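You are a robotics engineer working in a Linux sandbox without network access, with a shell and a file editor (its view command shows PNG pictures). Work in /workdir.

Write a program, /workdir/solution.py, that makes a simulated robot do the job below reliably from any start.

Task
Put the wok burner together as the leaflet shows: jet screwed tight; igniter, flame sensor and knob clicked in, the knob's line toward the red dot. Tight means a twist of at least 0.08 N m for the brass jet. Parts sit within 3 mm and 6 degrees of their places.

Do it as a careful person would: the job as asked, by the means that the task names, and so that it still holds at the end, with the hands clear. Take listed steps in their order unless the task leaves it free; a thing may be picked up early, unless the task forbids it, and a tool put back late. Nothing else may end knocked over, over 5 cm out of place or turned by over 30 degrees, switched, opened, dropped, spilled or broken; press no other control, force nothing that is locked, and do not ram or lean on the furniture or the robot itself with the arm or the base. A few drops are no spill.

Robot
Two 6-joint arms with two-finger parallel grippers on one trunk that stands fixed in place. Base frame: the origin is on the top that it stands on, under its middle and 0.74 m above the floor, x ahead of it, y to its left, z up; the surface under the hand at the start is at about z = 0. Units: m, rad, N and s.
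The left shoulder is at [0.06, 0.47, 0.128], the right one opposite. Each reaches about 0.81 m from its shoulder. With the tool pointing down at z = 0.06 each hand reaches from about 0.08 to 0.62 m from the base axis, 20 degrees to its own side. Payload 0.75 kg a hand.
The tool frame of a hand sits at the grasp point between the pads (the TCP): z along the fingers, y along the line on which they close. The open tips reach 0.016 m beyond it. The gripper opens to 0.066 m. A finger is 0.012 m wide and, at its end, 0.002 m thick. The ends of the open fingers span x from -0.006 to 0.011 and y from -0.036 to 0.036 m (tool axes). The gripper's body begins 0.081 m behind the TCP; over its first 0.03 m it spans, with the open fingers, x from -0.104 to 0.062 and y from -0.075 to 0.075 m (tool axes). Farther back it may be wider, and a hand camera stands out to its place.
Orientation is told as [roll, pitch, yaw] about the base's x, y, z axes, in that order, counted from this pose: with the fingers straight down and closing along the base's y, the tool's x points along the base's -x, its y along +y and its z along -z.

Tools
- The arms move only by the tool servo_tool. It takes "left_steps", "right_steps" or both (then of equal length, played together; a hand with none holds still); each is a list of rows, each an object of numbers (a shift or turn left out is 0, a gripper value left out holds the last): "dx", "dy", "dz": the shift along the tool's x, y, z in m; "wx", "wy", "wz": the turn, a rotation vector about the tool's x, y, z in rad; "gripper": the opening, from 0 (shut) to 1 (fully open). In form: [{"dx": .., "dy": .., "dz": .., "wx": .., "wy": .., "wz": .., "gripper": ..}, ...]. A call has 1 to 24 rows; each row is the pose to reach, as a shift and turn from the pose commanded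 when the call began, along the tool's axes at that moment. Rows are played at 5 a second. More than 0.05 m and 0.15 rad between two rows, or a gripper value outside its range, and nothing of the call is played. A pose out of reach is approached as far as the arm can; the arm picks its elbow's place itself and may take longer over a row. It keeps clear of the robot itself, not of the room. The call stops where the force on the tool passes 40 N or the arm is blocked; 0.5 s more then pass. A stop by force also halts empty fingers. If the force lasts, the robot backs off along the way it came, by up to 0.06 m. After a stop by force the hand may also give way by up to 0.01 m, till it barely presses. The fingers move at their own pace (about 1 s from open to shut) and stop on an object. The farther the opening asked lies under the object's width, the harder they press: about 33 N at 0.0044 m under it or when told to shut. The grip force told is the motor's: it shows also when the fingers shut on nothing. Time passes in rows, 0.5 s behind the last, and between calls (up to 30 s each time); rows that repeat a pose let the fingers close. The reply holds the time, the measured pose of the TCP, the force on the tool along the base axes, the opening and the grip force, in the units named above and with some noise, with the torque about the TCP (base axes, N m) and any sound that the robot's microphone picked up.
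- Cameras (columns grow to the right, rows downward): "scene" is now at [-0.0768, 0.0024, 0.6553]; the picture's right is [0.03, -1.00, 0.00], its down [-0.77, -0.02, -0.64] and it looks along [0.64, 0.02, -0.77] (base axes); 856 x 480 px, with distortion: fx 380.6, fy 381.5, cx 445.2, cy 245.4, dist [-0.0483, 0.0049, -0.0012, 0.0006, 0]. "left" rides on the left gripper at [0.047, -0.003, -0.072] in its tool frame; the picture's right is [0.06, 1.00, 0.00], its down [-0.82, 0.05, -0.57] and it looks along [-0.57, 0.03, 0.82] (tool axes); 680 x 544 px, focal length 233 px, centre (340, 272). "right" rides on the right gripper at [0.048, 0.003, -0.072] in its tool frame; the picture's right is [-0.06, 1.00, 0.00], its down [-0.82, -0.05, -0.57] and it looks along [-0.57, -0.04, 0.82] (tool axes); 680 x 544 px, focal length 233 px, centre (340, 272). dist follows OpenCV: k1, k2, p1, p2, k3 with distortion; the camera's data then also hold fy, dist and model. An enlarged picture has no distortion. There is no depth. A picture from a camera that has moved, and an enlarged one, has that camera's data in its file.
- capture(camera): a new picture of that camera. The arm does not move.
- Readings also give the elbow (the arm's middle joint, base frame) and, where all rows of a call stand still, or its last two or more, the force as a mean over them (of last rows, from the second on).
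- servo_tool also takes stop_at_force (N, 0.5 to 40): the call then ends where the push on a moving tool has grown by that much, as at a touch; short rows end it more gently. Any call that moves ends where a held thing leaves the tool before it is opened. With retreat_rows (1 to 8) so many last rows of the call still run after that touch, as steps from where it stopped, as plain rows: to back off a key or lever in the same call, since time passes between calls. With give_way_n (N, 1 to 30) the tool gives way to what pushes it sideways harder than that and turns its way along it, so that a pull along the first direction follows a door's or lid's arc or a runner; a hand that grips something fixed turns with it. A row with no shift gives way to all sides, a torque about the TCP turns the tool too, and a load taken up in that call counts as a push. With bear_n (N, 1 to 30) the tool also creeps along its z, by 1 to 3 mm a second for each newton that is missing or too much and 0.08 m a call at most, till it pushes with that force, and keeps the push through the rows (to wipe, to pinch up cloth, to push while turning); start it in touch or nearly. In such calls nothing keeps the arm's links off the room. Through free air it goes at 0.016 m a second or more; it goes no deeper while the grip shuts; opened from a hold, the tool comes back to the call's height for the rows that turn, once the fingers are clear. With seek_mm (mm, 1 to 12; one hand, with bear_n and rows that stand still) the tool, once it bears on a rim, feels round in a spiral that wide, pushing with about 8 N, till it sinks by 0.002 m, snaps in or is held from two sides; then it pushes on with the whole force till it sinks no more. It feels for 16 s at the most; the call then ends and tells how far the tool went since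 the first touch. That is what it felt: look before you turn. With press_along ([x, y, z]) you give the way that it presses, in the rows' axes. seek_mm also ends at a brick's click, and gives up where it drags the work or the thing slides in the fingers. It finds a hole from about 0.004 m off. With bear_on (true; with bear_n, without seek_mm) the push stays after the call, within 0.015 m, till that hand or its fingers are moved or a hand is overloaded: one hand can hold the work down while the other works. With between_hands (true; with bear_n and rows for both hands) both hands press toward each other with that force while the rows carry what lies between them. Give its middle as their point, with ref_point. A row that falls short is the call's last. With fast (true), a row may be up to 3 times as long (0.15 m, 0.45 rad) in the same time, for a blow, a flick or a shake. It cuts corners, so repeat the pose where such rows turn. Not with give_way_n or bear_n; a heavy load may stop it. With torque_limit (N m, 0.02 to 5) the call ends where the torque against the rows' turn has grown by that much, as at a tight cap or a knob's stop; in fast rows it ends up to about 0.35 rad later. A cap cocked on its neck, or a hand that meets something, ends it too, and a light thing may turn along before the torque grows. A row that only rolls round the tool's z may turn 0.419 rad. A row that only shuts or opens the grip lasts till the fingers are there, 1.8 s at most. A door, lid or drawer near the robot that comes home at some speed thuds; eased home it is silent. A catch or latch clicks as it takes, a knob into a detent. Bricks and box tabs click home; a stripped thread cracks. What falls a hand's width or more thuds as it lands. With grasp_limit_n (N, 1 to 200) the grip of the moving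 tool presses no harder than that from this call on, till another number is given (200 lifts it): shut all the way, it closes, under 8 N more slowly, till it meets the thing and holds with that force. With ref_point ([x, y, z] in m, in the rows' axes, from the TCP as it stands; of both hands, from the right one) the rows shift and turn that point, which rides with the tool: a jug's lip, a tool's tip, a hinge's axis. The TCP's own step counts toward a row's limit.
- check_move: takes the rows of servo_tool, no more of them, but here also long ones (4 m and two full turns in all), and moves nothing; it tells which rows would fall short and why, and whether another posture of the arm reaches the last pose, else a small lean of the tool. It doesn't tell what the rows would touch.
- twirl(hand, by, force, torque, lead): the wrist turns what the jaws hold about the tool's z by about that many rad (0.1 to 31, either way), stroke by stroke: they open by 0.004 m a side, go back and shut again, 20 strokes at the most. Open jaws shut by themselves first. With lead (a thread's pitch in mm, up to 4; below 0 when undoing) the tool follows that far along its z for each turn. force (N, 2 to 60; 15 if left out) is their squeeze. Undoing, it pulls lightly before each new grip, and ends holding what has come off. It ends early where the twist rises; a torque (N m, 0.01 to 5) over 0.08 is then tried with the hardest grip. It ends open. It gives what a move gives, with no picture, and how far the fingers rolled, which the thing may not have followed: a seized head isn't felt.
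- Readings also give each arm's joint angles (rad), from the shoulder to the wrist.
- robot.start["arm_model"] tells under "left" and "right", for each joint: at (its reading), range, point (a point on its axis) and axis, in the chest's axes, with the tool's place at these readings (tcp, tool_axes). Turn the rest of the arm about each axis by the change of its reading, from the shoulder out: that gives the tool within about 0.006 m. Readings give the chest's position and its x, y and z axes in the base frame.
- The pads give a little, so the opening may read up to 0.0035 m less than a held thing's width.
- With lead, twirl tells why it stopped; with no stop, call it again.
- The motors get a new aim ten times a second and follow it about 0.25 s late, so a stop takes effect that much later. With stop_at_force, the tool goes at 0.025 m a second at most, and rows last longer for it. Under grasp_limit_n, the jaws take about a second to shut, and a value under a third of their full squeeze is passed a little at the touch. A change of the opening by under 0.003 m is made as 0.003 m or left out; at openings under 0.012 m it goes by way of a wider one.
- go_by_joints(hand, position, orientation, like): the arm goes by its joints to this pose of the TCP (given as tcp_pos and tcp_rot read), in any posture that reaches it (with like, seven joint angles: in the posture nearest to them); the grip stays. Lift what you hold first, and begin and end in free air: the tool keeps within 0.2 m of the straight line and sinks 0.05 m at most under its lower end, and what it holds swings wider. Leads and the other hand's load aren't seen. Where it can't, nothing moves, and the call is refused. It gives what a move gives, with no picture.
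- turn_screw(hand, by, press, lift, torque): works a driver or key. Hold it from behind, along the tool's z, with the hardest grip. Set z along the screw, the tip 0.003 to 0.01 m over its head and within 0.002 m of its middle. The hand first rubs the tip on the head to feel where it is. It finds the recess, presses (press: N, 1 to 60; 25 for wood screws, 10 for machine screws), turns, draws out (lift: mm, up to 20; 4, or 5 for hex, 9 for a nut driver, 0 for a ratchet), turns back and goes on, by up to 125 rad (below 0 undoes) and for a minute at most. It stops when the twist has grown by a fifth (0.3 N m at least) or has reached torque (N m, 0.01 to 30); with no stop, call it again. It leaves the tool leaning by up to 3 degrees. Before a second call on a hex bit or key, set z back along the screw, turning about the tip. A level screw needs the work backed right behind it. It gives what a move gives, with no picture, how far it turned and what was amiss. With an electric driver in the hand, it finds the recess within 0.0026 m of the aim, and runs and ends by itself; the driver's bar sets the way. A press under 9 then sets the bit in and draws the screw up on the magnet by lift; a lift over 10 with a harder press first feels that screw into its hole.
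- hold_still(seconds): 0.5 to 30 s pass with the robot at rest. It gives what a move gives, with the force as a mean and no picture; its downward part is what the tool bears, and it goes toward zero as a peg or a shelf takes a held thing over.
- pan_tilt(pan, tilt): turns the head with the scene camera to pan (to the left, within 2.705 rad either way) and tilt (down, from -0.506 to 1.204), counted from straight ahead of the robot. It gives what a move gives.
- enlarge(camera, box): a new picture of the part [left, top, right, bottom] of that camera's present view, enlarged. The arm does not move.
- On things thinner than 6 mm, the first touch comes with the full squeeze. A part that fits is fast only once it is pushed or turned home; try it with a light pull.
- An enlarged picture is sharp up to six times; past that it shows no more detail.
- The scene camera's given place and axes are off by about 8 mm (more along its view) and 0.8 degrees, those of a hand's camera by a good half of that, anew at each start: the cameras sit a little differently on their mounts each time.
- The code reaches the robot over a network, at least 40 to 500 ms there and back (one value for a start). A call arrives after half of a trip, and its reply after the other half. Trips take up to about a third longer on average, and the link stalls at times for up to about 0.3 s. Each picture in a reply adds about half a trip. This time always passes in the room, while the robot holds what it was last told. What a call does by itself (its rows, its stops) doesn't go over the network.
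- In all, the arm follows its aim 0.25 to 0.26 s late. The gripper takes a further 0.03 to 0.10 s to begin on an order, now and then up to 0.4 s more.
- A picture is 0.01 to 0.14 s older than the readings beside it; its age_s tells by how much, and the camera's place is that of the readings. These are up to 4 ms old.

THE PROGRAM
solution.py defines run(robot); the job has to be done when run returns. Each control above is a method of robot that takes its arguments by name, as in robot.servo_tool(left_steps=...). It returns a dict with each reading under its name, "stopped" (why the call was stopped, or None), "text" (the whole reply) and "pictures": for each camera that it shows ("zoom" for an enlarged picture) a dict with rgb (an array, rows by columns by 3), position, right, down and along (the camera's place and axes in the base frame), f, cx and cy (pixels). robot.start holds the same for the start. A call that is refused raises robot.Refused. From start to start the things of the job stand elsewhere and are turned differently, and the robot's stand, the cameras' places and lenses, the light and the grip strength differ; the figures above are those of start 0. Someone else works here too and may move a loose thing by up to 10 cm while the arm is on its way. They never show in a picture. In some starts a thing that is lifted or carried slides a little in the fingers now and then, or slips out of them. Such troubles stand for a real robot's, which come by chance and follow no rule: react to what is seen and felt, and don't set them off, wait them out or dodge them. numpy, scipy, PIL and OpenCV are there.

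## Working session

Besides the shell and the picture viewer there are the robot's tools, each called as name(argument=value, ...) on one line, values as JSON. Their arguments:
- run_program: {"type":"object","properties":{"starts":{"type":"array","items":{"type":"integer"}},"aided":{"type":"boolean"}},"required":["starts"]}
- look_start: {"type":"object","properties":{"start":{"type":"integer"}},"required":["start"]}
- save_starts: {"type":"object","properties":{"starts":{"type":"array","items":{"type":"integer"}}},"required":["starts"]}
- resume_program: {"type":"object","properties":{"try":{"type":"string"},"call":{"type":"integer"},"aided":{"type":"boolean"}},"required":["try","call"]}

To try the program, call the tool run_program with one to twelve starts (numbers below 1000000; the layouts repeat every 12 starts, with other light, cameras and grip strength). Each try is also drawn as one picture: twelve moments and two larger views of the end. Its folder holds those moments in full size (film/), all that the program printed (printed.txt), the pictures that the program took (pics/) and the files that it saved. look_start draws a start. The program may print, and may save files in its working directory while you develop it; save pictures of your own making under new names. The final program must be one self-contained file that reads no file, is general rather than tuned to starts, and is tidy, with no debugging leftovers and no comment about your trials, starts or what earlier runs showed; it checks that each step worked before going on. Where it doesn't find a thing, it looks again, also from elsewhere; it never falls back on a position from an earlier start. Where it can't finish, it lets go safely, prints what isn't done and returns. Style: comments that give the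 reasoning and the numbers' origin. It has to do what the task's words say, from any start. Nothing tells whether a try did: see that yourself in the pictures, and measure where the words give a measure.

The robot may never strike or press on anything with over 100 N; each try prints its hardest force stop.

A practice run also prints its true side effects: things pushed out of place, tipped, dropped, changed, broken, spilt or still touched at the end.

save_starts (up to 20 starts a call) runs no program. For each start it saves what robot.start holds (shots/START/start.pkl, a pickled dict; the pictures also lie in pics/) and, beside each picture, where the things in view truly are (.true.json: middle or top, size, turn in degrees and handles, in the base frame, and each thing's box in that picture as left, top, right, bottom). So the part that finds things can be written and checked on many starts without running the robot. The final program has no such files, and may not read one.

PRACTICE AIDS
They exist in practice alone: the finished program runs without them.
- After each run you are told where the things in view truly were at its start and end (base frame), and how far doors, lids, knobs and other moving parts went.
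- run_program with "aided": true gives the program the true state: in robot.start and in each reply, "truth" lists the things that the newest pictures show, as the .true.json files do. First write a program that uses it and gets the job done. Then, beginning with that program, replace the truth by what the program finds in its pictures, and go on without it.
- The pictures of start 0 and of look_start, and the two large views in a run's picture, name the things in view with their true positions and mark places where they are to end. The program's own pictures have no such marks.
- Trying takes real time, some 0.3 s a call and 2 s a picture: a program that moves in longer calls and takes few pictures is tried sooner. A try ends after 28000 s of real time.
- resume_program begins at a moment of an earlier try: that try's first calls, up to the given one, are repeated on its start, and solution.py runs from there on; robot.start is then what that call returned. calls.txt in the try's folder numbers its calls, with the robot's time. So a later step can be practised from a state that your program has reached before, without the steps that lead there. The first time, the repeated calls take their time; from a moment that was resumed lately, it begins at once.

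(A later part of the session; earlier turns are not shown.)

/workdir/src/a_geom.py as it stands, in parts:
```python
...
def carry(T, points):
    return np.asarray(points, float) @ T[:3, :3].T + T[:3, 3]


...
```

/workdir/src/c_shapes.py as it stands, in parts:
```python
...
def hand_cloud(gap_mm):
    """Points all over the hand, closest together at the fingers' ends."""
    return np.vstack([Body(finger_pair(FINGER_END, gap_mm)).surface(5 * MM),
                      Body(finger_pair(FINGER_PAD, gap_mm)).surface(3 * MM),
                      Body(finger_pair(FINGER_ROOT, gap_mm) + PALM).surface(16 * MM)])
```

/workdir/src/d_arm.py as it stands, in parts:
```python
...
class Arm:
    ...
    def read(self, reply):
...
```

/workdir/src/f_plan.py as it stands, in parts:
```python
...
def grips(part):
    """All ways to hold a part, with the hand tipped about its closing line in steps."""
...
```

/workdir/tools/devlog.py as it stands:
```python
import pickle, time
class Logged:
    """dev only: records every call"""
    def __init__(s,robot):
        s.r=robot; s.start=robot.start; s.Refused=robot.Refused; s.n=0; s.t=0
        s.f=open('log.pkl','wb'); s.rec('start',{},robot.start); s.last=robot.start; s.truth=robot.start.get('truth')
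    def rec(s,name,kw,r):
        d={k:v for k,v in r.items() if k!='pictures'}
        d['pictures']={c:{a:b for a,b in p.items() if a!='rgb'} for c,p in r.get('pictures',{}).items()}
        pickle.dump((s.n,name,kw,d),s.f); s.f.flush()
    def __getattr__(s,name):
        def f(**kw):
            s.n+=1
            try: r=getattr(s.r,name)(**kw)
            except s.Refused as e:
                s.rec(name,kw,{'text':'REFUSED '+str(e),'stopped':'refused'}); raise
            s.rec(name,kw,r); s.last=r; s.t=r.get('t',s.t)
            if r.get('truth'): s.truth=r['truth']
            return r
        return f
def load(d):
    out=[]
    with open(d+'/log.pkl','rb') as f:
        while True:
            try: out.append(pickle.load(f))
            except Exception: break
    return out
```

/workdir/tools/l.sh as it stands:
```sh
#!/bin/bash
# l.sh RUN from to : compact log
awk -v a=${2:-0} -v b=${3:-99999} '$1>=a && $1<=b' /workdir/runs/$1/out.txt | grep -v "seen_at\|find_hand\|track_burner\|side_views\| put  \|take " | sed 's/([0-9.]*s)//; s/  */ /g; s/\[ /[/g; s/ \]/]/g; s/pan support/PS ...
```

```bash
cd /workdir && python3 - <<'E'
exec(open('/workdir/tools/dev.py').read())
p=kit()[9]; b=p.at(np.eye(4))
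g=[g for g in grips(p) if g.width>.02 and abs(np.arctan2(-g.G[2,0],-g.G[2,2])/DEG-22.5)<1][0]
c=carry(g.G,hand_cloud(24))/MM; print(len(c)); k=(c[:,2]>62)&(c[:,2]<80)&(c[:,0]<0); print(c[k][np.argsort(c[k][:,1])].round(1).T)
for s in b.solids: print(s.planes*[1,1,1,1000])
E
```

```text
884
[[-17.9 -16.6 -27.3 -25.7 -17.5 -16.  -18.3 -15.5 -24.2 -16.  -25.7 -18.  -15.  -22.6 -25.7 -16.  -15.5 -24.2 -21.1 -14.4 -15.  -22.6 -24.2 -15.5 -15.  -22.6
  -21.1 -14.4 -15.  -22.6 -15.5 -24.2 -21.1 -14.4 -15.  -22.6 -22.6 -15.  -21.8 -14.4 -20.4 -13.9 -18.4 -19.  -13.4 -17.6 -13.2 -17.5 -15.4]
 [-29.2 -29.2 -29.2 -26.5 -26.5 -26.5 -23.8 -23.8 -23.8 -22.9 -22.9 -21.1 -21.1 -21.1 -19.3 -19.3 -16.6 -16.6 -14.8 -14.8 -13.9 -13.9 -13.  -13.  -10.3 -10.3
   -7.6  -7.6  -6.7  -6.7  -5.8  -5.8  -4.   -4.    0.5   0.5   4.1   4.1   4.1   4.1   4.1   4.1   4.1   4.1   4.1   4.1   4.2   4.2   4.2]
 [ 79.8  79.8  79.8  76.1  76.1  76.1  72.3  72.3  72.3  77.6  77.6  68.6  68.6  68.6  79.   79.   75.3  75.3  66.3  66.3  71.5  71.5  76.8  76.8  73.   73.
   69.3  69.3  74.5  74.5  79.8  79.8  70.8  70.8  77.5  77.5  79.   79.   76.4  74.1  71.9  69.3  69.3  67.5  64.4  63.1  62.8  62.8  62.8]]
[[ -1.    -0.    -0.   -12.  ]
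 [ -0.71  -0.    -0.71  -7.78]
 [ -0.    -1.    -0.    -5.  ]
 [  0.     0.    -1.     0.  ]
 [  0.     0.     1.   -64.  ]
 [ -0.     1.    -0.    -5.  ]
 [  0.71  -0.    -0.71  -7.78]
 [  1.     0.    -0.   -12.  ]]
[[ -1.     0.     0.   -62.  ]
 [ -0.71   0.    -0.71   6.01]
 [ -0.71  -0.     0.71 -98.15]
 [ -0.17  -0.    -0.99  57.99]
 [  0.    -1.    -0.    -5.  ]
 [ -0.    -0.    -1.    64.  ]
 [  0.     0.     1.   -78.  ]
 [  0.     1.     0.    -5.  ]
 [  0.71   0.     0.71 -62.08]
 [  1.     0.     0.   -12.  ]]
```

```bash
cd /workdir && W=175 tools/l.sh 028_start163 555 571; W=175 tools/l.sh 028_start163 586 605; python3 tools/replay.py 028_start163 568 571 >/dev/null
```

```text
 555 677 move right miss [0.2 0.7 -0.6 0.1 -0. -0.] F[6.6, 10.3, -0.6] gap 54.1 
 559 677 measure right crown at [0.1 -0.4 31.5] tilt 0.1 yaw 90.2 ERR [-0.3 0.6 -0.5] tilt 0/0 0.82/903 
 559 677 install ======== crown DONE wall 1049 0.82/903 
 566 683 survey 0.74/279 
 566 683 leg centre disc n65 tot 4.5 room [12. 12.] | R th-23 [lean-23 c0.3] [lean-23 c1.2] 
 567 690 travel right miss [-0.6 -1.2 0. -0.2 0.4 0.4] 
 568 690 inspect right centre disc at [-52. -225.3 -43.1] tilt 7.3 yaw 53.3 ERR [1.5 -0.9 1.6] tilt 7/0 0.55/277 
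 570 692 move right miss [-0.5 0. -0.1 0. -0.1 -0.] F[0.7, 1.6, 2.2] gap 58.0 
 571 692 inspect right centre disc at [-52.3 -225. -42.] tilt 12.5 yaw 53.3 ERR [1.7 -1. 2.6] tilt 12/0 0.55/277 
 592 713 survey centre disc? ERR [4.7 2. 2.6] tilt 12/0 0.74/279 
 593 719 travel right miss [-2.9 -2.8 -2.5 -0.1 0.4 0.1] 
 594 719 inspect right centre disc at [-53.6 -228.3 -44.9] tilt 0.4 yaw 52.8 ERR [1.7 -0.7 -0.1] tilt 0/0 0.53/362 
 594 719 leg centre disc n124 tot 4.5 room [12. 12.] | R th30 [lean30 c0.7] [lean30 c0.7] 
 595 724 travel right miss [-1.1 -0.8 -2.3 -0.4 0.1 0.] 
 596 724 inspect right centre disc at [-53.9 -228.2 -44.8] tilt 1.0 yaw 100.0 ERR [1.5 -0.4 -0.1] tilt 1/0 0.59/357 
 598 727 move right miss [0.9 0.2 1. 0.1 -0.4 0.3] F[-5.1, -6.9, 2.3] gap 58.0 
 599 727 inspect right centre disc at [-53.6 -229. -44.6] tilt 1.0 yaw 100.0 ERR [1.7 -1.2 0.1] tilt 1/0 0.58/354 
 601 730 move right miss [0.2 0.2 0.4 -0.1 -0.2 -0.3] F[-4.2, -5.0, 3.2] gap 58.0 
 602 732 jaws F[1.4, -0.7, 0.3] gap 44.6 
 603 733 feel right miss [-0.4 -0.5 -2.4 -0.1 0.1 -0.1] F[-1.8, 0.4, -7.7] gap 44.6 
 604 736 travel right miss [0.4 -0.2 -0.5 -0.1 -0.1 -0.1] 
```

View /tmp/a.png

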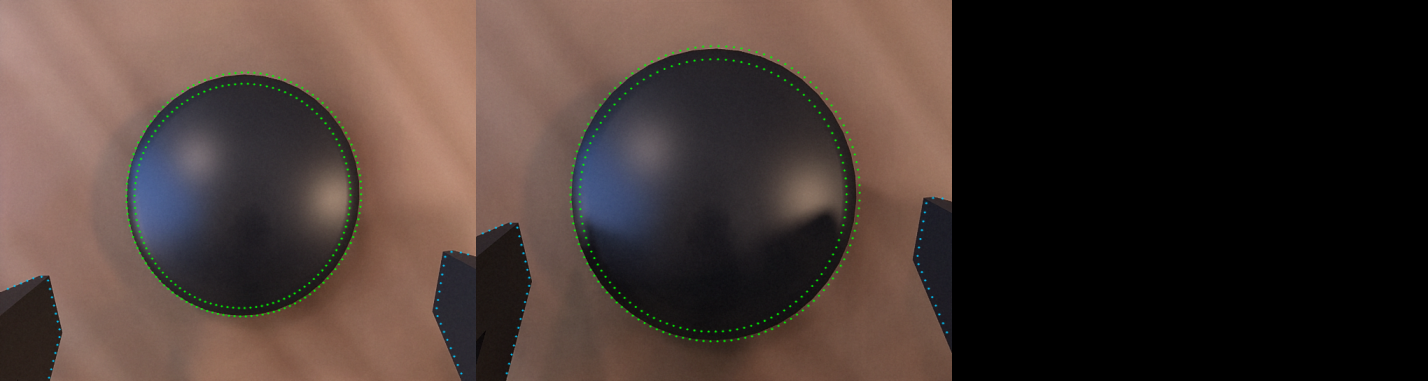

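```bash
cd /workdir && python3 - <<'E'
import re,glob,numpy as np
np.set_printoptions(precision=1,suppress=True,linewidth=160)
rows=[]
for d in sorted(glob.glob('runs/028_*')):
    for l in open(d+'/out.txt'):
        m=re.match(r'\s*(\d+)\s+\d+ (move|approach) (\w+) miss \[(.*?)\] F\[(.*?)\]',l)
        if m: rows.append((d[-3:],int(m[1]),m[2],np.array(m[4].split(),float),np.array(m[5].split(','),float)))
miss=np.array([np.linalg.norm(r[3][:3]) for r in rows]); fz=np.array([r[4][2] for r in rows])
print(len(rows),np.percentile(miss,[50,90,97,99]),np.percentile(fz,[1,50,90,95,97,99]))
print(np.histogram(fz,np.arange(4,16))[0])
for r,m,f in zip(rows,miss,fz):
    if (m>4.5 or f>7.5) and r[0]!='156': print(r[0],r[1],r[2],r[3][:3],r[4])
E
```

```text
1041 [ 0.9  2.3  9.5 13.2] [-7.5  2.9  5.3  6.1  9.1 18.6]
[191  96  13   7   4   5   3   1   1   1   3]
158 810 move [ 0.8  2.3 13.3] [ 1.9 -0.2 14.6]
158 813 move [  5.5 -11.7  -3.6] [-12.  -15.5   4.5]
158 821 approach [  4.9 -10.6   2.9] [ -0.3 -16.1  16.1]
160 344 approach [0.1 0.1 1.1] [-4.  -0.9 15.5]
160 446 move [0.4 1.  1.1] [ 5.3 -1.4  7.6]
160 450 approach [1.  0.5 0.8] [ 9.1 -2.1 10. ]
160 780 move [ 1.3  2.9 13.1] [ 5.5 -0.3 19.5]
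160 782 move [ 3.4 -7.1 31.3] [ 4.4 -0.1  5. ]
160 802 move [ -2.9  -2.3 -11.6] [-0.1 -0.8  3.1]
160 997 move [-0.6  0.4  0. ] [-2.   2.  10.1]
161 312 move [ 1.3 -0.3  1.4] [ 5.5 -4.5 13.5]
161 320 approach [-0.1 -0.5  0.2] [ 5.8 -4.4 16.1]
161 712 move [-0.6  0.6 13.1] [-9.3 17.3  6.5]
161 714 move [-5.6  6.  29.5] [ 2.5 -7.6  6. ]
161 735 move [ -0.7   1.4 -10. ] [-4.4 11.  -0.1]
161 818 move [ 1.1  3.8 13.4] [-4.5 -2.4 15.5]
161 820 move [ 3.  -5.8 31.6] [8.  1.  8.1]
161 836 move [ 1.2 -6.  -9.4] [-11.3  -9.9   1.7]
161 839 move [  3.4 -11.5   1.7] [  0.3 -11.6  12. ]
161 847 approach [  3.3 -11.2   3.4] [ -2.7 -20.   17.8]
161 868 move [-1.7  2.6 -3.9] [-9.6 -7.8  2.3]
163 573 move [1.5 0.3 3. ] [ 8.2  9.2 14.8]
163 581 approach [2.1 0.5 3.3] [11.   9.3 14.9]
163 857 move [ 2.   3.2 12.2] [ 4.6  1.  19.2]
163 859 move [ 4.3 -5.7 31.1] [5.8 1.6 8.5]
163 878 move [-0.9 -0.6 -8.3] [1.2 1.2 4.6]
163 903 move [ 4.3 -9.7  3.5] [-11.4 -15.2   5.6]
163 911 approach [ 3.2 -8.8  3.2] [ -2.3 -18.2  19.3]
164 242 move [ 0.3 -0.8 -0.1] [ 2.4 -7.7 11.9]
164 285 move [0.7 0.6 7.1] [4.1 5.4 2.6]
164 731 move [ 1.   3.6 13.4] [ 3.3 -0.4 19.2]
164 733 move [ 3.1 -6.5 31.8] [6.5 1.6 6.5]
164 749 move [  0.1  -6.3 -11.6] [ 1.5 -2.   3.9]
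164 752 move [ 3.  -9.3  2.6] [ 0.9 -9.3 15.9]
164 760 approach [ 3.8 -7.3  6.1] [ -4.6 -14.5  16.9]
165 685 move [-0.2  8.9  4.4] [10.6  9.3 -0.1]
165 693 approach [-2.   8.9  2.3] [2.3 9.3 7.7]
166 330 move [0.  0.7 0.6] [1.4 1.9 8.4]
166 491 move [-0.1  0.3 -0.6] [ 3.1 -1.4 10.4]
166 858 move [  5.5 -10.1   4.5] [-14.9 -15.6   4.2]
166 866 approach [ 4.1 -9.4  5.7] [ -1.6 -18.3  16.8]
167 292 move [2.1 0.3 1.5] [13.9 -0.8 19.8]
167 300 approach [1.3 0.5 1.5] [14.5 -0.3 28.2]
167 536 move [-0.9  1.  -5.1] [-3.3  6.9 -6.9]
```

```bash
cd /workdir && for a in "166 850 873" "165 676 700" "163 894 917" "167 282 306" "164 275 291" ; do set -- $a; echo "--- $1"; W=165 tools/l.sh 028_start$1 $2 $3 | grep -v "RECOVER\|install\|survey" | sed 's/ERR [^]]*]//'; done
```

```text
--- 166
 851 1092 leg PS n6 tot 5.4 room [12. 12.] | R th23 [lean23 c1.3] [lean23 c1.1] 
 852 1099 travel right miss [-0.5 -0.3 -1.7 -0. -0.1 -0.1] 
 853 1099 inspect right PS at [107.8 -252.8 -46.8] tilt 3.7 yaw 0.8  tilt 4/0 0.11/155 
 855 1102 move right miss [0.2 -1.5 0.3 0.1 0.1 -0.1] F[-12.9, -6.8, -1.3] gap 35.9 
 856 1102 inspect right PS at [107.8 -253.4 -46.3] tilt 8.1 yaw 0.4  tilt 8/4 0.06/96 
 858 1105 move right miss [5.5 -10.1 4.5 -0.7 -0.9 -0.1] F[-14.9, -15.6, 4.2] gap 36.1 
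 866 1115 approach right miss [4.1 -9.4 5.7 -1.5 -1.2 1.8] F[-1.6, -18.3, 16.8] gap 36.7 
 867 1117 jaws F[-7.0, -8.4, 4.7] gap 23.4 
 868 1119 feel right miss [-1.9 4.1 -0.2 0.1 -0.4 -0.1] F[-0.8, -0.3, -8.6] gap 23.4 
 869 1122 travel right miss [-8.7 11.2 1.9 0.7 -0.1 1.] 
 873 1122 measure right PS at [67.1 -66. 36.4] tilt 1.3 yaw -44.7  tilt 1/1 inhand [-8.7 0.5 6.2 0.6 -0.1 3.3] 0.66/358 
--- 165
 677 699 leg PS n6 tot 5.2 room [12. 12.] | R th23 [lean23 c1.1] [lean23 c1.0] 
 679 707 travel right miss [0.4 -0.1 1. 0.2 -0.1 0.2] 
 680 707 inspect right PS at [107.6 -371.3 -45.2] tilt 0.9 yaw 1.0  tilt 1/0 0.32/158 
 682 709 move right miss [0.2 0.1 -0. -0.2 0. -0.1] F[12.7, 5.8, -1.0] gap 35.7 
 683 709 inspect right PS at [107.2 -369.6 -45.1] tilt 6.9 yaw 0.2  tilt 7/5 0.02/82 
 685 711 move right miss [-0.2 8.9 4.4 0.7 -0.4 0.2] F[10.6, 9.3, -0.1] gap 35.7 
 693 719 approach right miss [-2. 8.9 2.3 1.2 -0. -0.1] F[2.3, 9.3, 7.7] gap 36.0 
 694 721 jaws F[-1.8, 2.4, 0.4] gap 23.4 
 695 722 feel right miss [-0. -4.5 -6.2 -0.8 0.6 0.1] F[-0.2, -0.2, -7.0] gap 23.4 
 696 728 travel right miss [1.2 -2.2 2.9 -0.3 -0.3 0.3] 
 700 728 measure right PS at [-77.8 74. 35.3] tilt 3.8 yaw 133.9  tilt 4/4 inhand [-7.5 1.8 3.6 -1.8 2.2 1.2] 0.64/292 
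--- 163
 895 1062 travel right miss [-0.1 -1.6 0.3 -0.1 0.2 0.2] 
 896 1062 inspect right PS at [111.5 -248. -45.6] tilt 3.5 yaw -0.7  tilt 3/0 0.49/177 
 896 1062 leg PS n2 tot 6.2 room [12. 12.] | R th23 [lean25 c2.1] [lean23 c1.0] 
 897 1066 travel right miss [-0.5 -1.2 -1.1 -0.5 0.2 -0.1] 
 898 1066 inspect right PS at [108.2 -251.3 -45.6] tilt 1.4 yaw -0.0  tilt 1/0 0.10/96 
 900 1069 move right miss [0.3 -0.7 -0.5 -0. -0.1 -0.] F[-9.5, -4.9, -1.4] gap 36.1 
 901 1069 inspect right PS at [108.3 -253. -45.5] tilt 7.1 yaw 0.4  tilt 7/5 0.05/100 
 903 1071 move right miss [4.3 -9.7 3.5 -0.5 -0.4 0.] F[-11.4, -15.2, 5.6] gap 36.3 
 911 1080 approach right miss [3.2 -8.8 3.2 -1.5 -0.9 1.6] F[-2.3, -18.2, 19.3] gap 36.8 
 912 1082 jaws F[-9.4, -9.9, 2.8] gap 23.5 
 913 1084 feel right miss [-0.8 5.7 1.1 0.5 -0.3 0.4] F[0.5, -0.2, -8.8] gap 23.2 
 914 1087 travel right miss [-8. 11.3 -1.4 1. -0.2 1.1] 
--- 167
 285 412 leg flame sensor n78 tot 7.3 room [12. 12.] | R th52 [lean-38 c2.8] [lean52 c1.5] 
 286 430 travel right miss [-0.3 1.4 0. -0.1 0. 0.] 
 287 430 inspect right flame sensor at [-248.9 -322. -50.] tilt 91.9 yaw 178.6  tilt 92/90 0.43/165 
 289 434 move right miss [0.3 0.6 0.6 0.1 0. -0.] F[0.9, 0.9, 5.6] gap 23.8 
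 290 434 inspect right flame sensor at [-249.2 -322.2 -50.7] tilt 91.2 yaw 178.9  tilt 91/90 0.52/170 
 292 437 move right miss [2.1 0.3 1.5 0.3 0.1 0.2] F[13.9, -0.8, 19.8] gap 23.4 
 300 448 approach right miss [1.3 0.5 1.5 0.2 -0.1 -0.2] F[14.5, -0.3, 28.2] gap 23.4 
 301 449 jaws F[4.5, 3.4, 4.1] gap 10.6 
 302 451 feel right miss [-0.3 0. 0.3 -0.3 0. -0.2] F[-0.4, -0.3, -8.9] gap 10.6 
 303 457 travel right miss [-1.3 2.5 -3.3 -0.6 0.6 0.1] 
--- 164
 279 440 approach right miss [0.1 -0.1 -1. -0.5 0.1 0.3] F[11.2, 15.7, 1.4] gap 4.8 
 280 443 feel right miss [-0.4 0.7 2.3 -0. 0.1 0.3] F[14.2, 21.6, 2.4] gap 4.8 
 281 444 push 6 [-0.7 -69.2 36.3] F[-1.0, -1.1, 9.0] gap 4.8 
 282 446 push 10 [-0.1 -68.8 35.2] F[6.4, 7.3, 13.4] gap 4.8 heard: snap 
 285 450 move right miss [0.7 0.6 7.1 1.3 -0.9 -0.] F[4.1, 5.4, 2.6] gap 4.8 
 289 450 measure right flame sensor at [-0. -69. 1.8] tilt 0.1 yaw -89.8  tilt 0/0 0.67/462 
```

```bash
cd /workdir && for a in "157 692 702" "157 860 885" "160 878 905" "161 478 505" "165 454 480" "159 408 425"; do set -- $a; echo "--- $1"; W=195 tools/l.sh 028_start$1 $2 $3 | grep -v "RECOVER\|install\| move " | sed 's/; the commanded.*//'; done
```

```text
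--- 157
 693 828 survey 0.74/288 
 693 828 leg PS n2 tot 4.2 room [12. 12.] | R th30 [lean30 c0.3] [lean30 c0.9] 
 694 834 travel right miss [-0. 0.2 -0.3 -0.1 0.4 0.] 
 695 834 inspect right PS at [112.1 -369.8 -46.4] tilt 1.8 yaw 0.0 ERR [2.2 -0.1 -2.2] tilt 2/0 0.37/117 
 698 837 inspect right PS at [111.4 -370.1 -45.9] tilt 1.6 yaw -0.0 ERR [1.7 -0.4 -1.6] tilt 2/0 0.54/78 
 701 841 jaws F[2.8, 1.8, 0.2] gap 9.6 
 702 844 feel right miss [0.1 1.3 0.9 0.4 0. -0.1] F[0.4, 1.4, -0.1] gap 0.0 stopped in row 6 (right hand): the held thing left the tool
--- 157
 861 1011 survey 0.76/287 
 861 1011 leg PS n2 tot 3.1 room [12. 12.] | R th-0 [lean0 c0.1] [lean0 c0.0] 
 862 1018 travel right miss [-1.1 0.4 -0.1 0. 0.1 -0.2] 
 863 1018 inspect right PS at [110.6 -190.5 -45.] tilt 4.1 yaw -0.1 ERR [-0.4 -0.7 -1.9] tilt 4/0 0.61/155 
 866 1021 inspect right PS at [110.1 -190.6 -44.8] tilt 3.4 yaw -0.0 ERR [-0.4 -0.9 -1.4] tilt 3/0 0.55/141 
 869 1025 jaws F[8.6, 7.0, 3.1] gap 9.6 
 870 1027 feel right miss [-0.9 -0.4 -1.1 0. 0.1 0.2] F[-0.4, -0.4, -7.2] gap 9.6 
 871 1029 travel right miss [155.3 -93.6 -5.1 -2.6 -2. 117.] !!the PS has slipped out of the right hand
 872 1031 jaws F[5.9, 4.9, -0.8] gap 6.0 
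 881 1037 survey PS ERR [7.5 -4.4 0.] tilt 0/17 0.69/240 
 881 1037 leg PS n2 tot 4.1 room [12. 12.] | R th-0 [lean0 c1.1] [lean0 c0.0] 
 882 1044 travel right miss [-0.3 -0. -0.2 0.1 -0.2 0.] 
 883 1044 inspect right PS at [109.1 -190.7 -38.6] tilt 16.6 yaw 0.9 ERR [-0.6 -0.8 -1.7] tilt 17/17 0.37/153 
 883 1044 leg PS n2 tot 3.7 room [12. 12.] | R th-15 [lean-31 c0.5] [lean-15 c0.2] 
 884 1047 travel right miss [1.2 -1.4 -1.4 0.2 0.2 -0.1] 
 885 1047 inspect right PS at [109.9 -190.7 -40.1] tilt 18.7 yaw 1.3 ERR [-0.9 -1. -4.6] tilt 19/17 0.60/145 
--- 160
 882 1190 survey 0.80/281 
 882 1190 leg bezel n35 tot 3.4 room [12. 12.] | R th-0 [lean0 c0.1] [lean0 c0.2] 
 883 1198 travel right miss [-1.1 -0.5 -0.9 -0.1 0. 0.2] 
 884 1198 inspect right bezel at [-36.8 -373.1 -37.2] tilt 0.3 yaw 8.0 ERR [4.8 -1.1 0.3] tilt 0/0 0.83/284 
 887 1201 inspect right bezel at [-36.8 -373.2 -37.] tilt 0.3 yaw 8.0 ERR [4.8 -1.2 0.5] tilt 0/0 0.83/281 
 890 1206 jaws F[1.8, 1.2, 0.0] gap 44.5 
 891 1208 feel right miss [-0.4 -0.9 0.3 -0.2 0. 0.1] F[-1.5, 0.0, -7.7] gap 44.5 
 892 1211 travel right miss [47.1 -357.6 71.7 0.4 -0.3 -146.5] !!the bezel has slipped out of the right hand
 893 1213 jaws F[1.0, 0.7, -3.8] gap 6.0 
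 902 1219 survey bezel? ERR [-0.6 0.9 2.6] tilt 0/16 0.80/281 
 903 1225 travel right miss [1.3 0.1 -0.2 -0. -0.3 0.2] 
 904 1225 inspect right bezel at [-20.4 -351. -39.1] tilt 15.3 yaw 17.9 ERR [4.7 -0.4 0.3] tilt 15/16 0.76/301 
 904 1225 leg bezel n90 tot 3.6 room [12. 12.] | R th7 [lean-10 c0.3] [lean8 c0.3] 
 905 1230 travel right miss [0.1 0.2 -0.5 -0.3 -0. -0.1] 
--- 161
 480 560 survey 0.85/281 
 480 560 leg flame ring n38 tot 3.2 room [12. 12.] | L th-0 [lean-0 c0.0] [lean0 c0.2] 
 481 567 travel left miss [-1.3 0.1 -1.4 -0. 0.2 0.2] 
 482 567 inspect left flame ring at [48.7 409.4 -44.8] tilt 0.1 yaw 161.7 ERR [0.6 0.5 -0.3] tilt 0/0 0.80/432 
 485 570 inspect left flame ring at [48.7 409.2 -44.9] tilt 0.1 yaw 161.7 ERR [0.5 0.3 -0.4] tilt 0/0 0.76/436 
 488 574 jaws F[4.4, -0.8, -0.5] gap 13.1 
 489 576 feel left miss [-0.6 -0.2 -1.4 0. 0.1 -0.1] F[1.0, -1.5, -10.8] gap 13.1 
 490 578 travel left miss [99. 306.5 17.4 -0.2 -0.3 92.9] !!the flame ring has slipped out of the left hand
 491 580 jaws F[9.7, -2.3, -0.5] gap 6.0 
 501 585 survey 0.82/629 
 501 585 leg flame ring n37 tot 3.3 room [12. 12.] | L th-0 [lean-0 c0.0] [lean0 c0.2] 
 502 594 travel left miss [-1.1 2.1 -1.1 -0.1 0.4 0.1] 
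 503 594 inspect left flame ring at [49.1 393.5 -45.] tilt 0.2 yaw -161.9 ERR [0.3 0.6 -0.5] tilt 0/0 0.78/445 
--- 165
 455 494 survey 0.84/289 
 456 494 leg cover ring n8 tot 3.5 room [12. 12.] | L th-23 [lean-23 c0.2] [lean-23 c0.3] 
 457 499 travel left miss [-2.4 -0.2 -0.2 -0. 0.2 -0.1] 
 458 499 inspect left cover ring at [-143.5 422.8 -44.9] tilt 0.2 yaw -21.6 ERR [2.3 1.1 0.1] tilt 0/0 0.36/497 
 461 502 inspect left cover ring at [-143.4 422.9 -44.9] tilt 0.3 yaw -21.6 ERR [2.3 1.3 0.] tilt 0/0 0.41/477 
 464 505 jaws F[-1.4, 0.3, 0.1] gap 20.3 
 465 507 feel left miss [-3.1 0.6 -1.3 0.1 0.4 0.1] F[-0.3, 1.1, -11.8] gap 20.3 
 466 509 travel left miss [-71.4 407.2 -7.5 6.3 -2.5 -84.3] !!the cover ring has slipped out of the left hand
 467 510 jaws F[2.9, -0.5, -3.9] gap 5.9 
 477 516 survey 0.77/688 
 479 516 leg cover ring n16 tot 3.4 room [12. 12.] | L th-23 [lean-9 c0.1] [lean-23 c0.3] 
 480 522 travel left miss [-2.2 0.3 -0.1 0. -0. 0.1] 
--- 159
 410 499 survey 0.83/283 
 410 499 leg flame ring n91 tot 3.8 room [12. 12.] | L th15 [lean15 c0.1] [lean15 c0.7] 
 411 505 travel left miss [0.4 0.4 0.5 -0.2 0.2 0.1] 
 412 505 inspect flame ring none 0.21/384 !!the flame ring is not where it was seen
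 413 507 jaws F[-0.7, -1.0, -1.5] gap 30.5 
 423 512 survey 0.80/530 
 423 512 leg flame ring n76 tot 3.8 room [12. 12.] | L th15 [lean15 c0.1] [lean15 c0.7] 
 424 520 travel left miss [-0.6 3.2 1.5 0.2 0.2 -0.1] 
 425 520 inspect left flame ring at [52.6 314.2 -44.8] tilt 0.2 yaw -7.5 ERR [-1.6 0.2 0.7] tilt 0/0 0.75/484 
```

```bash
cd /workdir && wc -l src/* && cat tools/build.sh && cat src/d_arm.py
```

```text
     7 src/_head.txt
   306 src/a_geom.py
   237 src/b_vision.py
   179 src/c_shapes.py
   432 src/d_arm.py
   321 src/e_find.py
   237 src/f_plan.py
   235 src/g_see.py
   337 src/h_work.py
    12 src/z_run.py
  2303 total
#!/bin/bash
cd /workdir; python3 - <<'P'
import glob
parts=[open('src/_head.txt').read().strip()+'\n'+open('src/a_geom.py').read().strip()]+[open(f).read().strip() for f in sorted(glob.glob('src/[b-z]_*.py'))]
open('solution.py','w').write('\n\n\n'.join(parts)+'\n')
P
# ----------------------------------------------------------------------------- an arm

class Trouble(Exception):
    """A step did not work out; the message tells what was seen or felt."""


class Stopped(Trouble):
    """The robot ended a move by itself."""


class Lost(Exception):
    """The job cannot be finished."""


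DOWN = np.diag([-1.0, 1.0, -1.0])       # the tool's axes at roll = pitch = yaw = 0
JOINTS = [0, 1, 3, 4, 5, 6]             # of the seven readings, the third is no joint
# Rows stay a little under the 0.05 m, 0.15 rad and 0.419 rad of roll that servo_tool takes.
ROW_SHIFT, ROW_TURN, ROW_ROLL, ROWS = 0.047, 0.143, 0.41, 24
STIFFNESS = np.array([43, 265, 227, 78, 37, 10.4])      # of the joints' servos, N m / rad
RUN_UP = np.array([4, 6, 9, 6, 9, 6]) / 1000            # thrice the scatter of their commands, rad


def tool_axes(yaw, lean=0.0):
    """Fingers down, then leaning toward the heading yaw."""
    return turn(yaw * Z) @ turn(-lean * Y) @ DOWN


class Chain:
    """The kinematics of one arm, from the robot's own model."""

    def __init__(self, start, name):
        model, chest = start["arm_model"][name], np.array(start["chest position"])
        self.zero = np.array(model["at"])[JOINTS]
        self.low, self.high = np.array(model["range"])[JOINTS].T
        self.points = np.array(model["point"])[JOINTS] + chest
        self.axes = unit(np.array(model["axis"])[JOINTS])
        axes = Rotation.from_matrix(np.array(model["tool_axes"]).T).as_matrix()
        self.tcp = pose(np.array(model["tcp"]) + chest, axes)
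        # The model's rounding aside, the last joint turns exactly about the tool's z.
        self.handedness = np.sign(self.axes[5] @ axes[:, 2])
        self.points[5], self.axes[5] = self.tcp[:3, 3], self.handedness * axes[:, 2]
        self.shoulder = self.points[1]

    def links(self, q):
        """The tool's pose, and a point and the direction of each joint's axis."""
        M, points, axes = np.eye(4), [], []
        for point, axis, angle in zip(self.points, self.axes, q - self.zero):
            points.append(carry(M, point))
            axes.append(M[:3, :3] @ axis)
            R = turn(axis * angle)
            M = M @ pose(point - R @ point, R)
        return M @ self.tcp, np.array(points), np.array(axes)

    def forward(self, q):
        return self.links(q)[0]

    def jacobian(self, q, point):
        _, points, axes = self.links(q)
        return np.c_[np.cross(axes, point - points), axes].T

    def gravity(self, q):
        """The weight's torque on each joint. Rough masses do: Lag scales the result."""
        T, p, axes = self.links(q)
        masses = ((0.8, 0.3 * p[1] + 0.7 * p[2], 2), (1.1, 0.3 * p[2] + 0.7 * p[4], 3),
                  (0.8, (p[4] + T[:3, 3]) / 2, 5))
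        return sum((np.cross(at - p, -9.8 * mass * Z) * axes).sum(1) * (np.arange(6) < bearers)
                   for mass, at, bearers in masses)

    def solve(self, poses):
        """Joint angles for many tool poses, elbow up and wrist unflipped; NaN out of reach.
        The last three axes meet in a point, which splits the problem in two."""
        def about(axis, angles):
            return Rotation.from_rotvec(np.nan_to_num(angles)[:, None] * axis).as_matrix()

        def swing(axis, a, b):
            a, b = (v - np.multiply.outer(v @ axis, axis) for v in (a, b))
            return np.arctan2(np.cross(a, b) @ axis, (a * b).sum(-1))

        def undo(R, v):
            return np.einsum("nji,nj->ni", R, v)

        a, wrist = self.axes, self.points[4]
        upper, fore = self.points[2] - self.shoulder, wrist - self.points[2]
        to = (poses @ np.r_[carry(inverse(self.tcp), wrist), 1])[:, :3] - self.shoulder
        waist = swing(a[0], np.cross(a[1], Z), to)
        cosine = ((to * to).sum(1) - upper @ upper - fore @ fore) / 2 / length(upper) / length(fore)
        elbow = np.arccos(cosine.clip(-1, 1)) - swing(a[2], upper, fore)
        lift = swing(a[1], upper + about(a[2], elbow) @ fore, undo(about(a[0], waist), to))
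        R = about(a[0], waist) @ about(a[1], lift) @ about(a[2], elbow)
        R = R.transpose(0, 2, 1) @ poses[:, :3, :3] @ self.tcp[:3, :3].T
        sense = np.sign(swing(a[4], a[3], a[5]) * self.zero[4])
        roll = swing(a[3], a[4], sense * np.cross(a[3], R @ a[5]))
        pitch = swing(a[4], a[5], undo(about(a[3], roll), R @ a[5]))
        spin = swing(a[5], a[4], undo(about(a[3], roll) @ about(a[4], pitch), R @ a[4]))
        q = wrap(self.zero + np.c_[waist, lift, elbow, roll, pitch, spin])
        return np.where(abs(cosine)[:, None] < 1, q, np.nan)

    def discomfort(self, q, least=0.3):
        """0 for an easy posture, growing toward a stretched or folded elbow, a straight
        wrist and the joints' ends; infinite where the arm cannot be steered any more."""
        room = np.minimum(q - self.low, self.high - q)
        upper, fore = self.points[2] - self.shoulder, self.points[4] - self.points[2]
        bend = angle_between(upper, fore) + q[:, 2] - self.zero[2]
        tight = np.c_[room / 0.3, (bend - 0.25) / 0.65, q[:, 4] / 0.6, (2.9 - bend) / 0.5,
                      (2.2 - abs(q[:, 3])) / 0.9]
        cost = ((1 - tight).clip(0) ** 2).sum(1)
        return np.where((tight > least).all(1), 8 * cost, np.inf)


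class Estimate:
    """Unknown weights of a linear model, learnt measurement by measurement (Kalman)."""

    def __init__(self, mean, deviation):
        self.mean, self.cover = np.array(mean, float), np.diag(np.square(deviation, dtype=float))

    def learn(self, rows, values, noise):
        gain = self.cover @ rows.T @ np.linalg.inv(rows @ self.cover @ rows.T + noise)
        self.mean += gain @ (values - rows @ self.mean)
        self.cover -= gain @ rows @ self.cover


class Lag:
    """How far a joint's command has to lead the joint: a sag under the arm's weight, and a
    friction that grows with that load and changes sides with the way the joint moves."""

    # Per joint, in mrad: offset, sag per N m, friction, friction per N m; typical values
    # of these arms, which each move then corrects.
    TYPICAL = ((0, 0, 2.7, 0), (0, -2.7, 6, 1.5), (0, -1.3, 3.5, 0.6), (0, -15, 2.2, 1),
               (0, -10, 4, 2), (0, 0, 3.5, 0))
    DOUBT = ((1, 0, 0.7, 0), (3, 0.6, 2, 0.5), (3, 0.6, 1.5, 0.4), (1, 6, 0.7, 2), (2, 8, 1, 3),
             (1, 0, 1, 0))

    def __init__(self):
        self.weights = Estimate(np.ravel(self.TYPICAL) / 1000, np.ravel(self.DOUBT) / 1000)
        self.posture = np.zeros(6)

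    @staticmethod
    def terms(own, load, ways):
        """own and load are the torques of the arm's weight and of what acts on the hand."""
        return block_diag(*np.c_[np.ones(6), own, ways, ways * abs(own + load)])

    def lead(self, own, load, ways):
        return self.terms(own, load, ways) @ self.weights.mean - load / STIFFNESS

    def learn(self, q, own, load, ways, leads, noise, slid):
        """Only joints that slid tell their lead. What the model misses changes with the posture."""
        drift, self.posture = 0.0003 + 0.003 * min(length(q - self.posture), 0.5), q
        self.weights.cover[::2, ::2] += drift ** 2 * np.eye(12)
        self.weights.learn(self.terms(own, load, ways)[slid], (leads + load / STIFFNESS)[slid],
                           noise[slid][:, slid])


class Arm:
    """One arm with its hand. All poses are true ones of the fingertips' frame, in the frame
    in which the head saw the burner; the motors' readings are corrected to that."""

    def __init__(self, robot, name):
        self.robot, self.name, self.side = robot, name, 1 if name == "left" else -1
        self.chain, self.lag = Chain(robot.start, name), Lag()
        self.foot = Body([FOOT], pose(self.chain.shoulder))
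        self.read(robot.start)
        self.aim, self.ways = self.q, np.zeros(6)
        self.tips = pose((3.6 * MM, 0, 15 * MM))      # the hand's frame in the tool's
        self.lens = Lens(robot, name)
        self.mount = inverse(self.command) @ camera_pose(robot.start["pictures"][name])
        self.eye = inverse(self.tips) @ self.mount      # the camera in the hand's frame
        self.part, self.grip, self.parked, self.clicked = None, None, False, False
        size = self.error_terms(self.q).shape[1]
        self.errors = Estimate(np.zeros(size), np.ones(size))

    # -- where the hand is

    def read(self, reply):
        # The angles come in steps of 1.5 mrad, the tool's place to 0.1 mm: use both.
        q = np.array(reply[self.name + "_joint angles"])[JOINTS]
        place = self.chain.forward(q)[:3, 3]
        J = self.chain.jacobian(q, place)[:3]
        miss = reply[self.name + "_tcp_pos"] - place
        self.q = q + J.T @ np.linalg.solve(J @ J.T + 0.2 ** 2 * np.eye(3), miss)
        self.gap = reply[self.name + "_width"]
        self.reply = reply

    def view(self, points=None):
        """A picture by the hand's camera. Its given pose is finer than the joints' readings."""
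        picture = self.lens.shoot(self.pose @ self.eye, points)
        T = self.chain.forward(self.q)
        J = self.chain.jacobian(self.q, T[:3, 3])
        miss = twist_between(T, camera_pose(picture) @ inverse(self.mount))
        self.q = self.q + np.linalg.lstsq(J, miss, rcond=1e-3)[0]
        return View(picture, self.pose @ self.eye)

    def error_terms(self, q):
        """How the hand's true pose differs from the read one, per unit of each likely cause:
        joint offsets and their change with the angle, bending, the hand's and the foot's seat."""
        T = self.chain.forward(q) @ self.tips
        J = self.chain.jacobian(q, T[:3, 3])
        foot = np.eye(6)
        foot[:3, 3:] = np.cross(np.eye(3), T[:3, 3] - self.chain.shoulder).T
        return np.hstack([spread(8 * MM, 0.3 * DEG), foot[:, 3:] * 0.8 * DEG, J * 1.5 * DEG,
                          J * np.sin(q) * 0.5 * DEG, J * np.cos(q) * 0.5 * DEG,
                          J * self.chain.gravity(q) / STIFFNESS * 0.3,
                          spread(4 * MM, 0.7 * DEG, 3 * DEG, T[:3, :3])])

    def correction(self, q):
        tips = (self.chain.forward(q) @ self.tips)[:3, 3]
        return motion(self.error_terms(q) @ self.errors.mean, tips)

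    def pose_at(self, q):
        return self.correction(q) @ self.chain.forward(q) @ self.tips

    @property
    def pose(self):
        return self.pose_at(self.q)

    def doubt(self):
        terms = self.error_terms(self.q)
        floor = spread(0.7 * MM, 0.25 * DEG) ** 2
        return np.linalg.cholesky(terms @ self.errors.cover @ terms.T + floor)

    def seen_at(self, T, cover):
        """Learns from a true pose. The plain offsets may drift, so the last look counts most."""
        self.errors.cover[:6, :6] += np.diag([0.05] * 3 + [0.3] * 3) ** 2
        twist = twist_between(self.chain.forward(self.q) @ self.tips, T)
        self.errors.learn(self.error_terms(self.q), twist,
                          9 * cover + spread(0.15 * MM, 0.05 * DEG) ** 2)

    def joints_for(self, poses):
        """Joint angles for many poses, to a few mm: enough to choose among them."""
        tips = inverse(self.chain.forward(self.q)) @ self.pose
        return self.chain.solve(np.asarray(poses) @ inverse(tips))

    def solve(self, T, leeway=6 * DEG):
        """Joint angles for a pose. At the end of its reach the hand leans outward a little."""
        q, leans = self.q, np.arange(0, leeway + 1e-6, 0.5 * DEG)
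        for _ in range(3):
            goal = inverse(self.correction(q)) @ T
            axis = unit(np.cross(goal[:3, 3] - self.chain.shoulder, Z))
            goals = np.tile(goal, (len(leans), 1, 1))
            goals[:, :3, :3] = Rotation.from_rotvec(np.outer(leans, axis)).as_matrix() @ goal[:3, :3]
            options = self.chain.solve(goals @ inverse(self.tips))
            usable = np.isfinite(self.chain.discomfort(options, 0.15))
            if not usable.any():
                raise Trouble(f"the {self.name} hand does not reach {T[:3, 3].round(3)}")
            q = options[usable.argmax()]
        return q

    def reaches(self, poses):
        """Whether it reaches all these poses without the wrist flipping between them."""
        try:
            return np.ptp([self.solve(T) for T in poses], axis=0).max() < 1 and all(
                self.may_go(T) for T in poses)
        except Trouble:
            return False

    def fingers(self):
        return Body(fingers(self.gap), self.pose)

    def limbs(self):
        """The hand, and upper arm and forearm as rods, for what they hide from the head."""
        points = self.chain.links(self.q)[1]
        return [self.fingers(), Body(PALM, self.pose)] + [
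            Body([peg(38, -25, length(b - a) / MM + 25)], pose(a, turn_onto(Z, unit(b - a))))
            for a, b in ((points[1], points[2]), (points[2], points[4]))]

    # -- moving it

    def call(self, control, aim, **arguments):
        """Calls a control that leaves the joints with this command, unless it is stopped:
        then the robot takes the measured pose for its command."""
        try:
            reply = getattr(self.robot, control)(**arguments)
        except self.robot.Refused as refusal:
            raise Trouble(f"the {self.name} arm refused: {refusal}") from None
        self.read(reply)
        self.clicked |= bool(re.search("heard:.*(snap|click)", reply["text"]))
        self.aim = self.q if reply["stopped"] else aim
        if self.part and self.gap < 0.6 * self.grip.width:
            raise Trouble(f"the {self.part_with().name} has slipped out of the {self.name} hand")
        if reply["stopped"]:
            raise Stopped(f"the {self.name} arm was {reply['stopped']}")

    def part_with(self):
        """Notes that the hand no longer holds its part; where that ends has yet to be seen."""
        part = self.part
        part.T, part.sure = self.pose @ inverse(self.grip.G), False
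        self.part = self.grip = None
        return part

    @property
    def command(self):
        return self.chain.forward(self.aim)

    def row(self, aim):
        step = twist_of(inverse(self.command) @ self.chain.forward(aim), np.zeros(3))
        return dict(zip(("dx", "dy", "dz", "wx", "wy", "wz"), step.tolist()))

    def may_go(self, T):
        """Near the arm's foot only the robot can tell whether it lets the hand go to a pose.
        It is asked for one 3 mm nearer and lower, which leaves room for corrections."""
        if self.foot.distance(carry(T, hand_cloud(round(OPEN / MM))), 50 * MM).min() > 40 * MM:
            return True
        aim = self.solve(shifted(T, 3 * MM * (heading(bearing(self.chain.shoulder - T[:3, 3])) - Z)))
        reply = self.robot.check_move(**{self.name + "_steps": [self.row(aim)]})
        return "no clear posture" not in reply["text"]

    def send(self, aims, gap=None, when=0, **options):
        """Plays joint commands as rows of servo_tool, split to its limits. The fingers go
        to the gap from the row numbered when."""
        path = [self.aim]
        for aim in aims:
            step = twist_between(self.chain.forward(path[-1]), self.chain.forward(aim))
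            limit = ROW_TURN if (aim - path[-1])[:5].any() else ROW_ROLL
            count = int(max(length(step[:3]) / ROW_SHIFT, length(step[3:]) / limit)) + 1
            path += list(np.linspace(path[-1], aim, count + 1)[1:])
        when = when % (len(path) - 1) + 1
        for first in range(1, len(path), ROWS):
            some = path[first:first + ROWS]
            rows = [self.row(aim) for aim in some]
            if gap is not None and 0 <= when - first < ROWS:
                rows[when - first]["gripper"] = float(np.clip(gap / OPEN, 0, 1))
            self.call("servo_tool", some[-1], **{self.name + "_steps": rows}, **options)

    def jump(self, aim):
        """Gives the joints a new command directly. Rows of servo_tool land up to a tenth of
        their length off; this is good to 0.2 mm and makes the commanded pose known again."""
        T = self.chain.forward(aim)
        angles = Rotation.from_matrix(T[:3, :3] @ DOWN).as_euler("xyz")
        self.call("go_by_joints", aim, hand=self.name, position=T[:3, 3].tolist(),
                  orientation=angles.tolist(), like=np.insert(aim, 2, 0).tolist())

    def torques(self, q):
        """Those of the arm's own weight, and of the part in the hand."""
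        load = np.zeros(6)
        if self.part:
            centre = carry(self.chain.forward(q) @ self.tips @ inverse(self.grip.G), self.part.middle)
            load = -9.8 * self.part.mass * self.chain.jacobian(q, centre)[2]
        return self.chain.gravity(q), load

    def leading(self, path):
        """The commands under which the joints really run along the path. A joint that is to
        stay is kept amid its friction."""
        path = np.array([self.q, *path])
        aims, moving = [], np.ptp(path, axis=0) > 0.0015
        for before, q in zip(path, path[1:]):
            self.ways = np.where(abs(q - before) > 1e-4, np.sign(q - before), self.ways) * moving
            aims.append(q + self.lag.lead(*self.torques(q), self.ways))
        return aims

    def follow(self, path, gap=None, when=0):
        aims = self.leading(path)
        self.send(aims + aims[-1:], gap, when)     # one row more lets the arm come to rest

    def step(self, q):
        """Goes to near joint angles through free air, and learns from where it comes to rest."""
        before = self.q
        self.jump(self.leading([q])[0])
        self.call("hold_still", self.aim, seconds=0.5)
        # The robot solves for the joints to some 3 mrad of the tool's turn.
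        scatter = np.linalg.solve(self.chain.jacobian(self.q, self.command[:3, 3]),
                                  spread(0.25 * MM, 0.003))
        self.lag.learn(self.q, *self.torques(self.q), self.ways, self.aim - self.q,
                       scatter @ scatter.T, self.ways * (self.q - before) > RUN_UP / 2)

    def near(self, T):
        """Joint angles for a near pose: over a few cm the joints' way there is straight."""
        q = self.solve(T)
        if abs(q - self.q).max() > 1:
            raise Trouble(f"the {self.name} wrist would have to flip")
        return q

    def move(self, T):
        self.step(self.near(T))

    def feel(self, T, step=2 * MM):
        """Moves in short rows to a pose that may lie beyond a touch."""
        twist = twist_between(self.pose, T)
        count = int(max(length(twist[:3]), length(twist[3:]) / 10) / step) + 2
        self.follow(np.linspace(self.q, self.near(T), count)[1:])

    def approach(self, T, back, within, attempts=4):
        """Comes to pose T from the offset back. Only a joint that slides ends where it is
        told, so all get a run-up; what is learnt from a miss corrects the next attempt."""
        goal = self.near(T)
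        way = goal - self.solve(shifted(T, back))
        before = goal - np.copysign(np.maximum(abs(way), RUN_UP), way)
        for attempt in range(attempts):
            self.step(before)
            self.step(goal)
            if length((T - self.pose)[:3, 3] / within) < 1 + 0.3 * attempt:
                break

    def push(self, force, **options):
        """Leans on what the hand touches with this force. The joints are springs, so a mere
        shift of the command would push sideways as well."""
        torques = self.chain.jacobian(self.q, self.pose[:3, 3])[:3].T @ force
        self.ways = np.clip(torques / STIFFNESS / 0.005, -1, 1)
        aim = self.q + torques / STIFFNESS + self.lag.lead(*self.torques(self.q), self.ways)
        self.send([(self.aim + aim) / 2, aim, aim], **options)

    def jaws(self, gap, force=200):
        """Takes the strain off the arm first, so that it neither springs nor drags."""
        self.push(0 * Z, gap=gap, when=-1, grasp_limit_n=force)

    def swing(self, corners, pace=0.95):
        """Joint angles through some postures, a row apart, slower at both ends."""
        path = np.vstack([np.linspace(a, b, 5, False) for a, b in zip(corners, corners[1:])]
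                         + [corners[-1]])
        poses = [self.chain.forward(q) for q in path]
        twists = [twist_between(A, B) for A, B in zip(poses, poses[1:])]
        rows = np.cumsum([0] + [max(length(t[:3]) / ROW_SHIFT, length(t[3:]) / ROW_TURN, 1e-6)
                                for t in twists])
        speeds = np.r_[0.4, np.ones(int(rows[-1] / pace + 0.3)), 0.4]
        marks = rows[-1] * speeds.cumsum() / speeds.sum()
        return list(np.transpose([np.interp(marks, rows, angles) for angles in path.T]))

    def rolled(self, q, angle):
        """The same posture with the last joint at that angle about the tool's z."""
        return np.r_[q[:5], self.chain.handedness * angle]

    def roll(self, angle, torque):
        """Turns the last joint alone toward that angle, till it meets that much torque.
        Tells whether it did. One full call of rows is slow enough for the stop's delay."""
        try:
            self.send(np.linspace(self.aim, self.rolled(self.aim, angle), ROWS + 1)[1:],
                      torque_limit=torque)
        except Stopped as stop:
            return "torque" in str(stop)
        return False

    def roll_axis(self):
        """Where the last joint's axis passes the fingertips."""
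        return (self.pose + self.pose_at(self.q + np.pi * np.eye(6)[5]))[:3, 3] / 2
```

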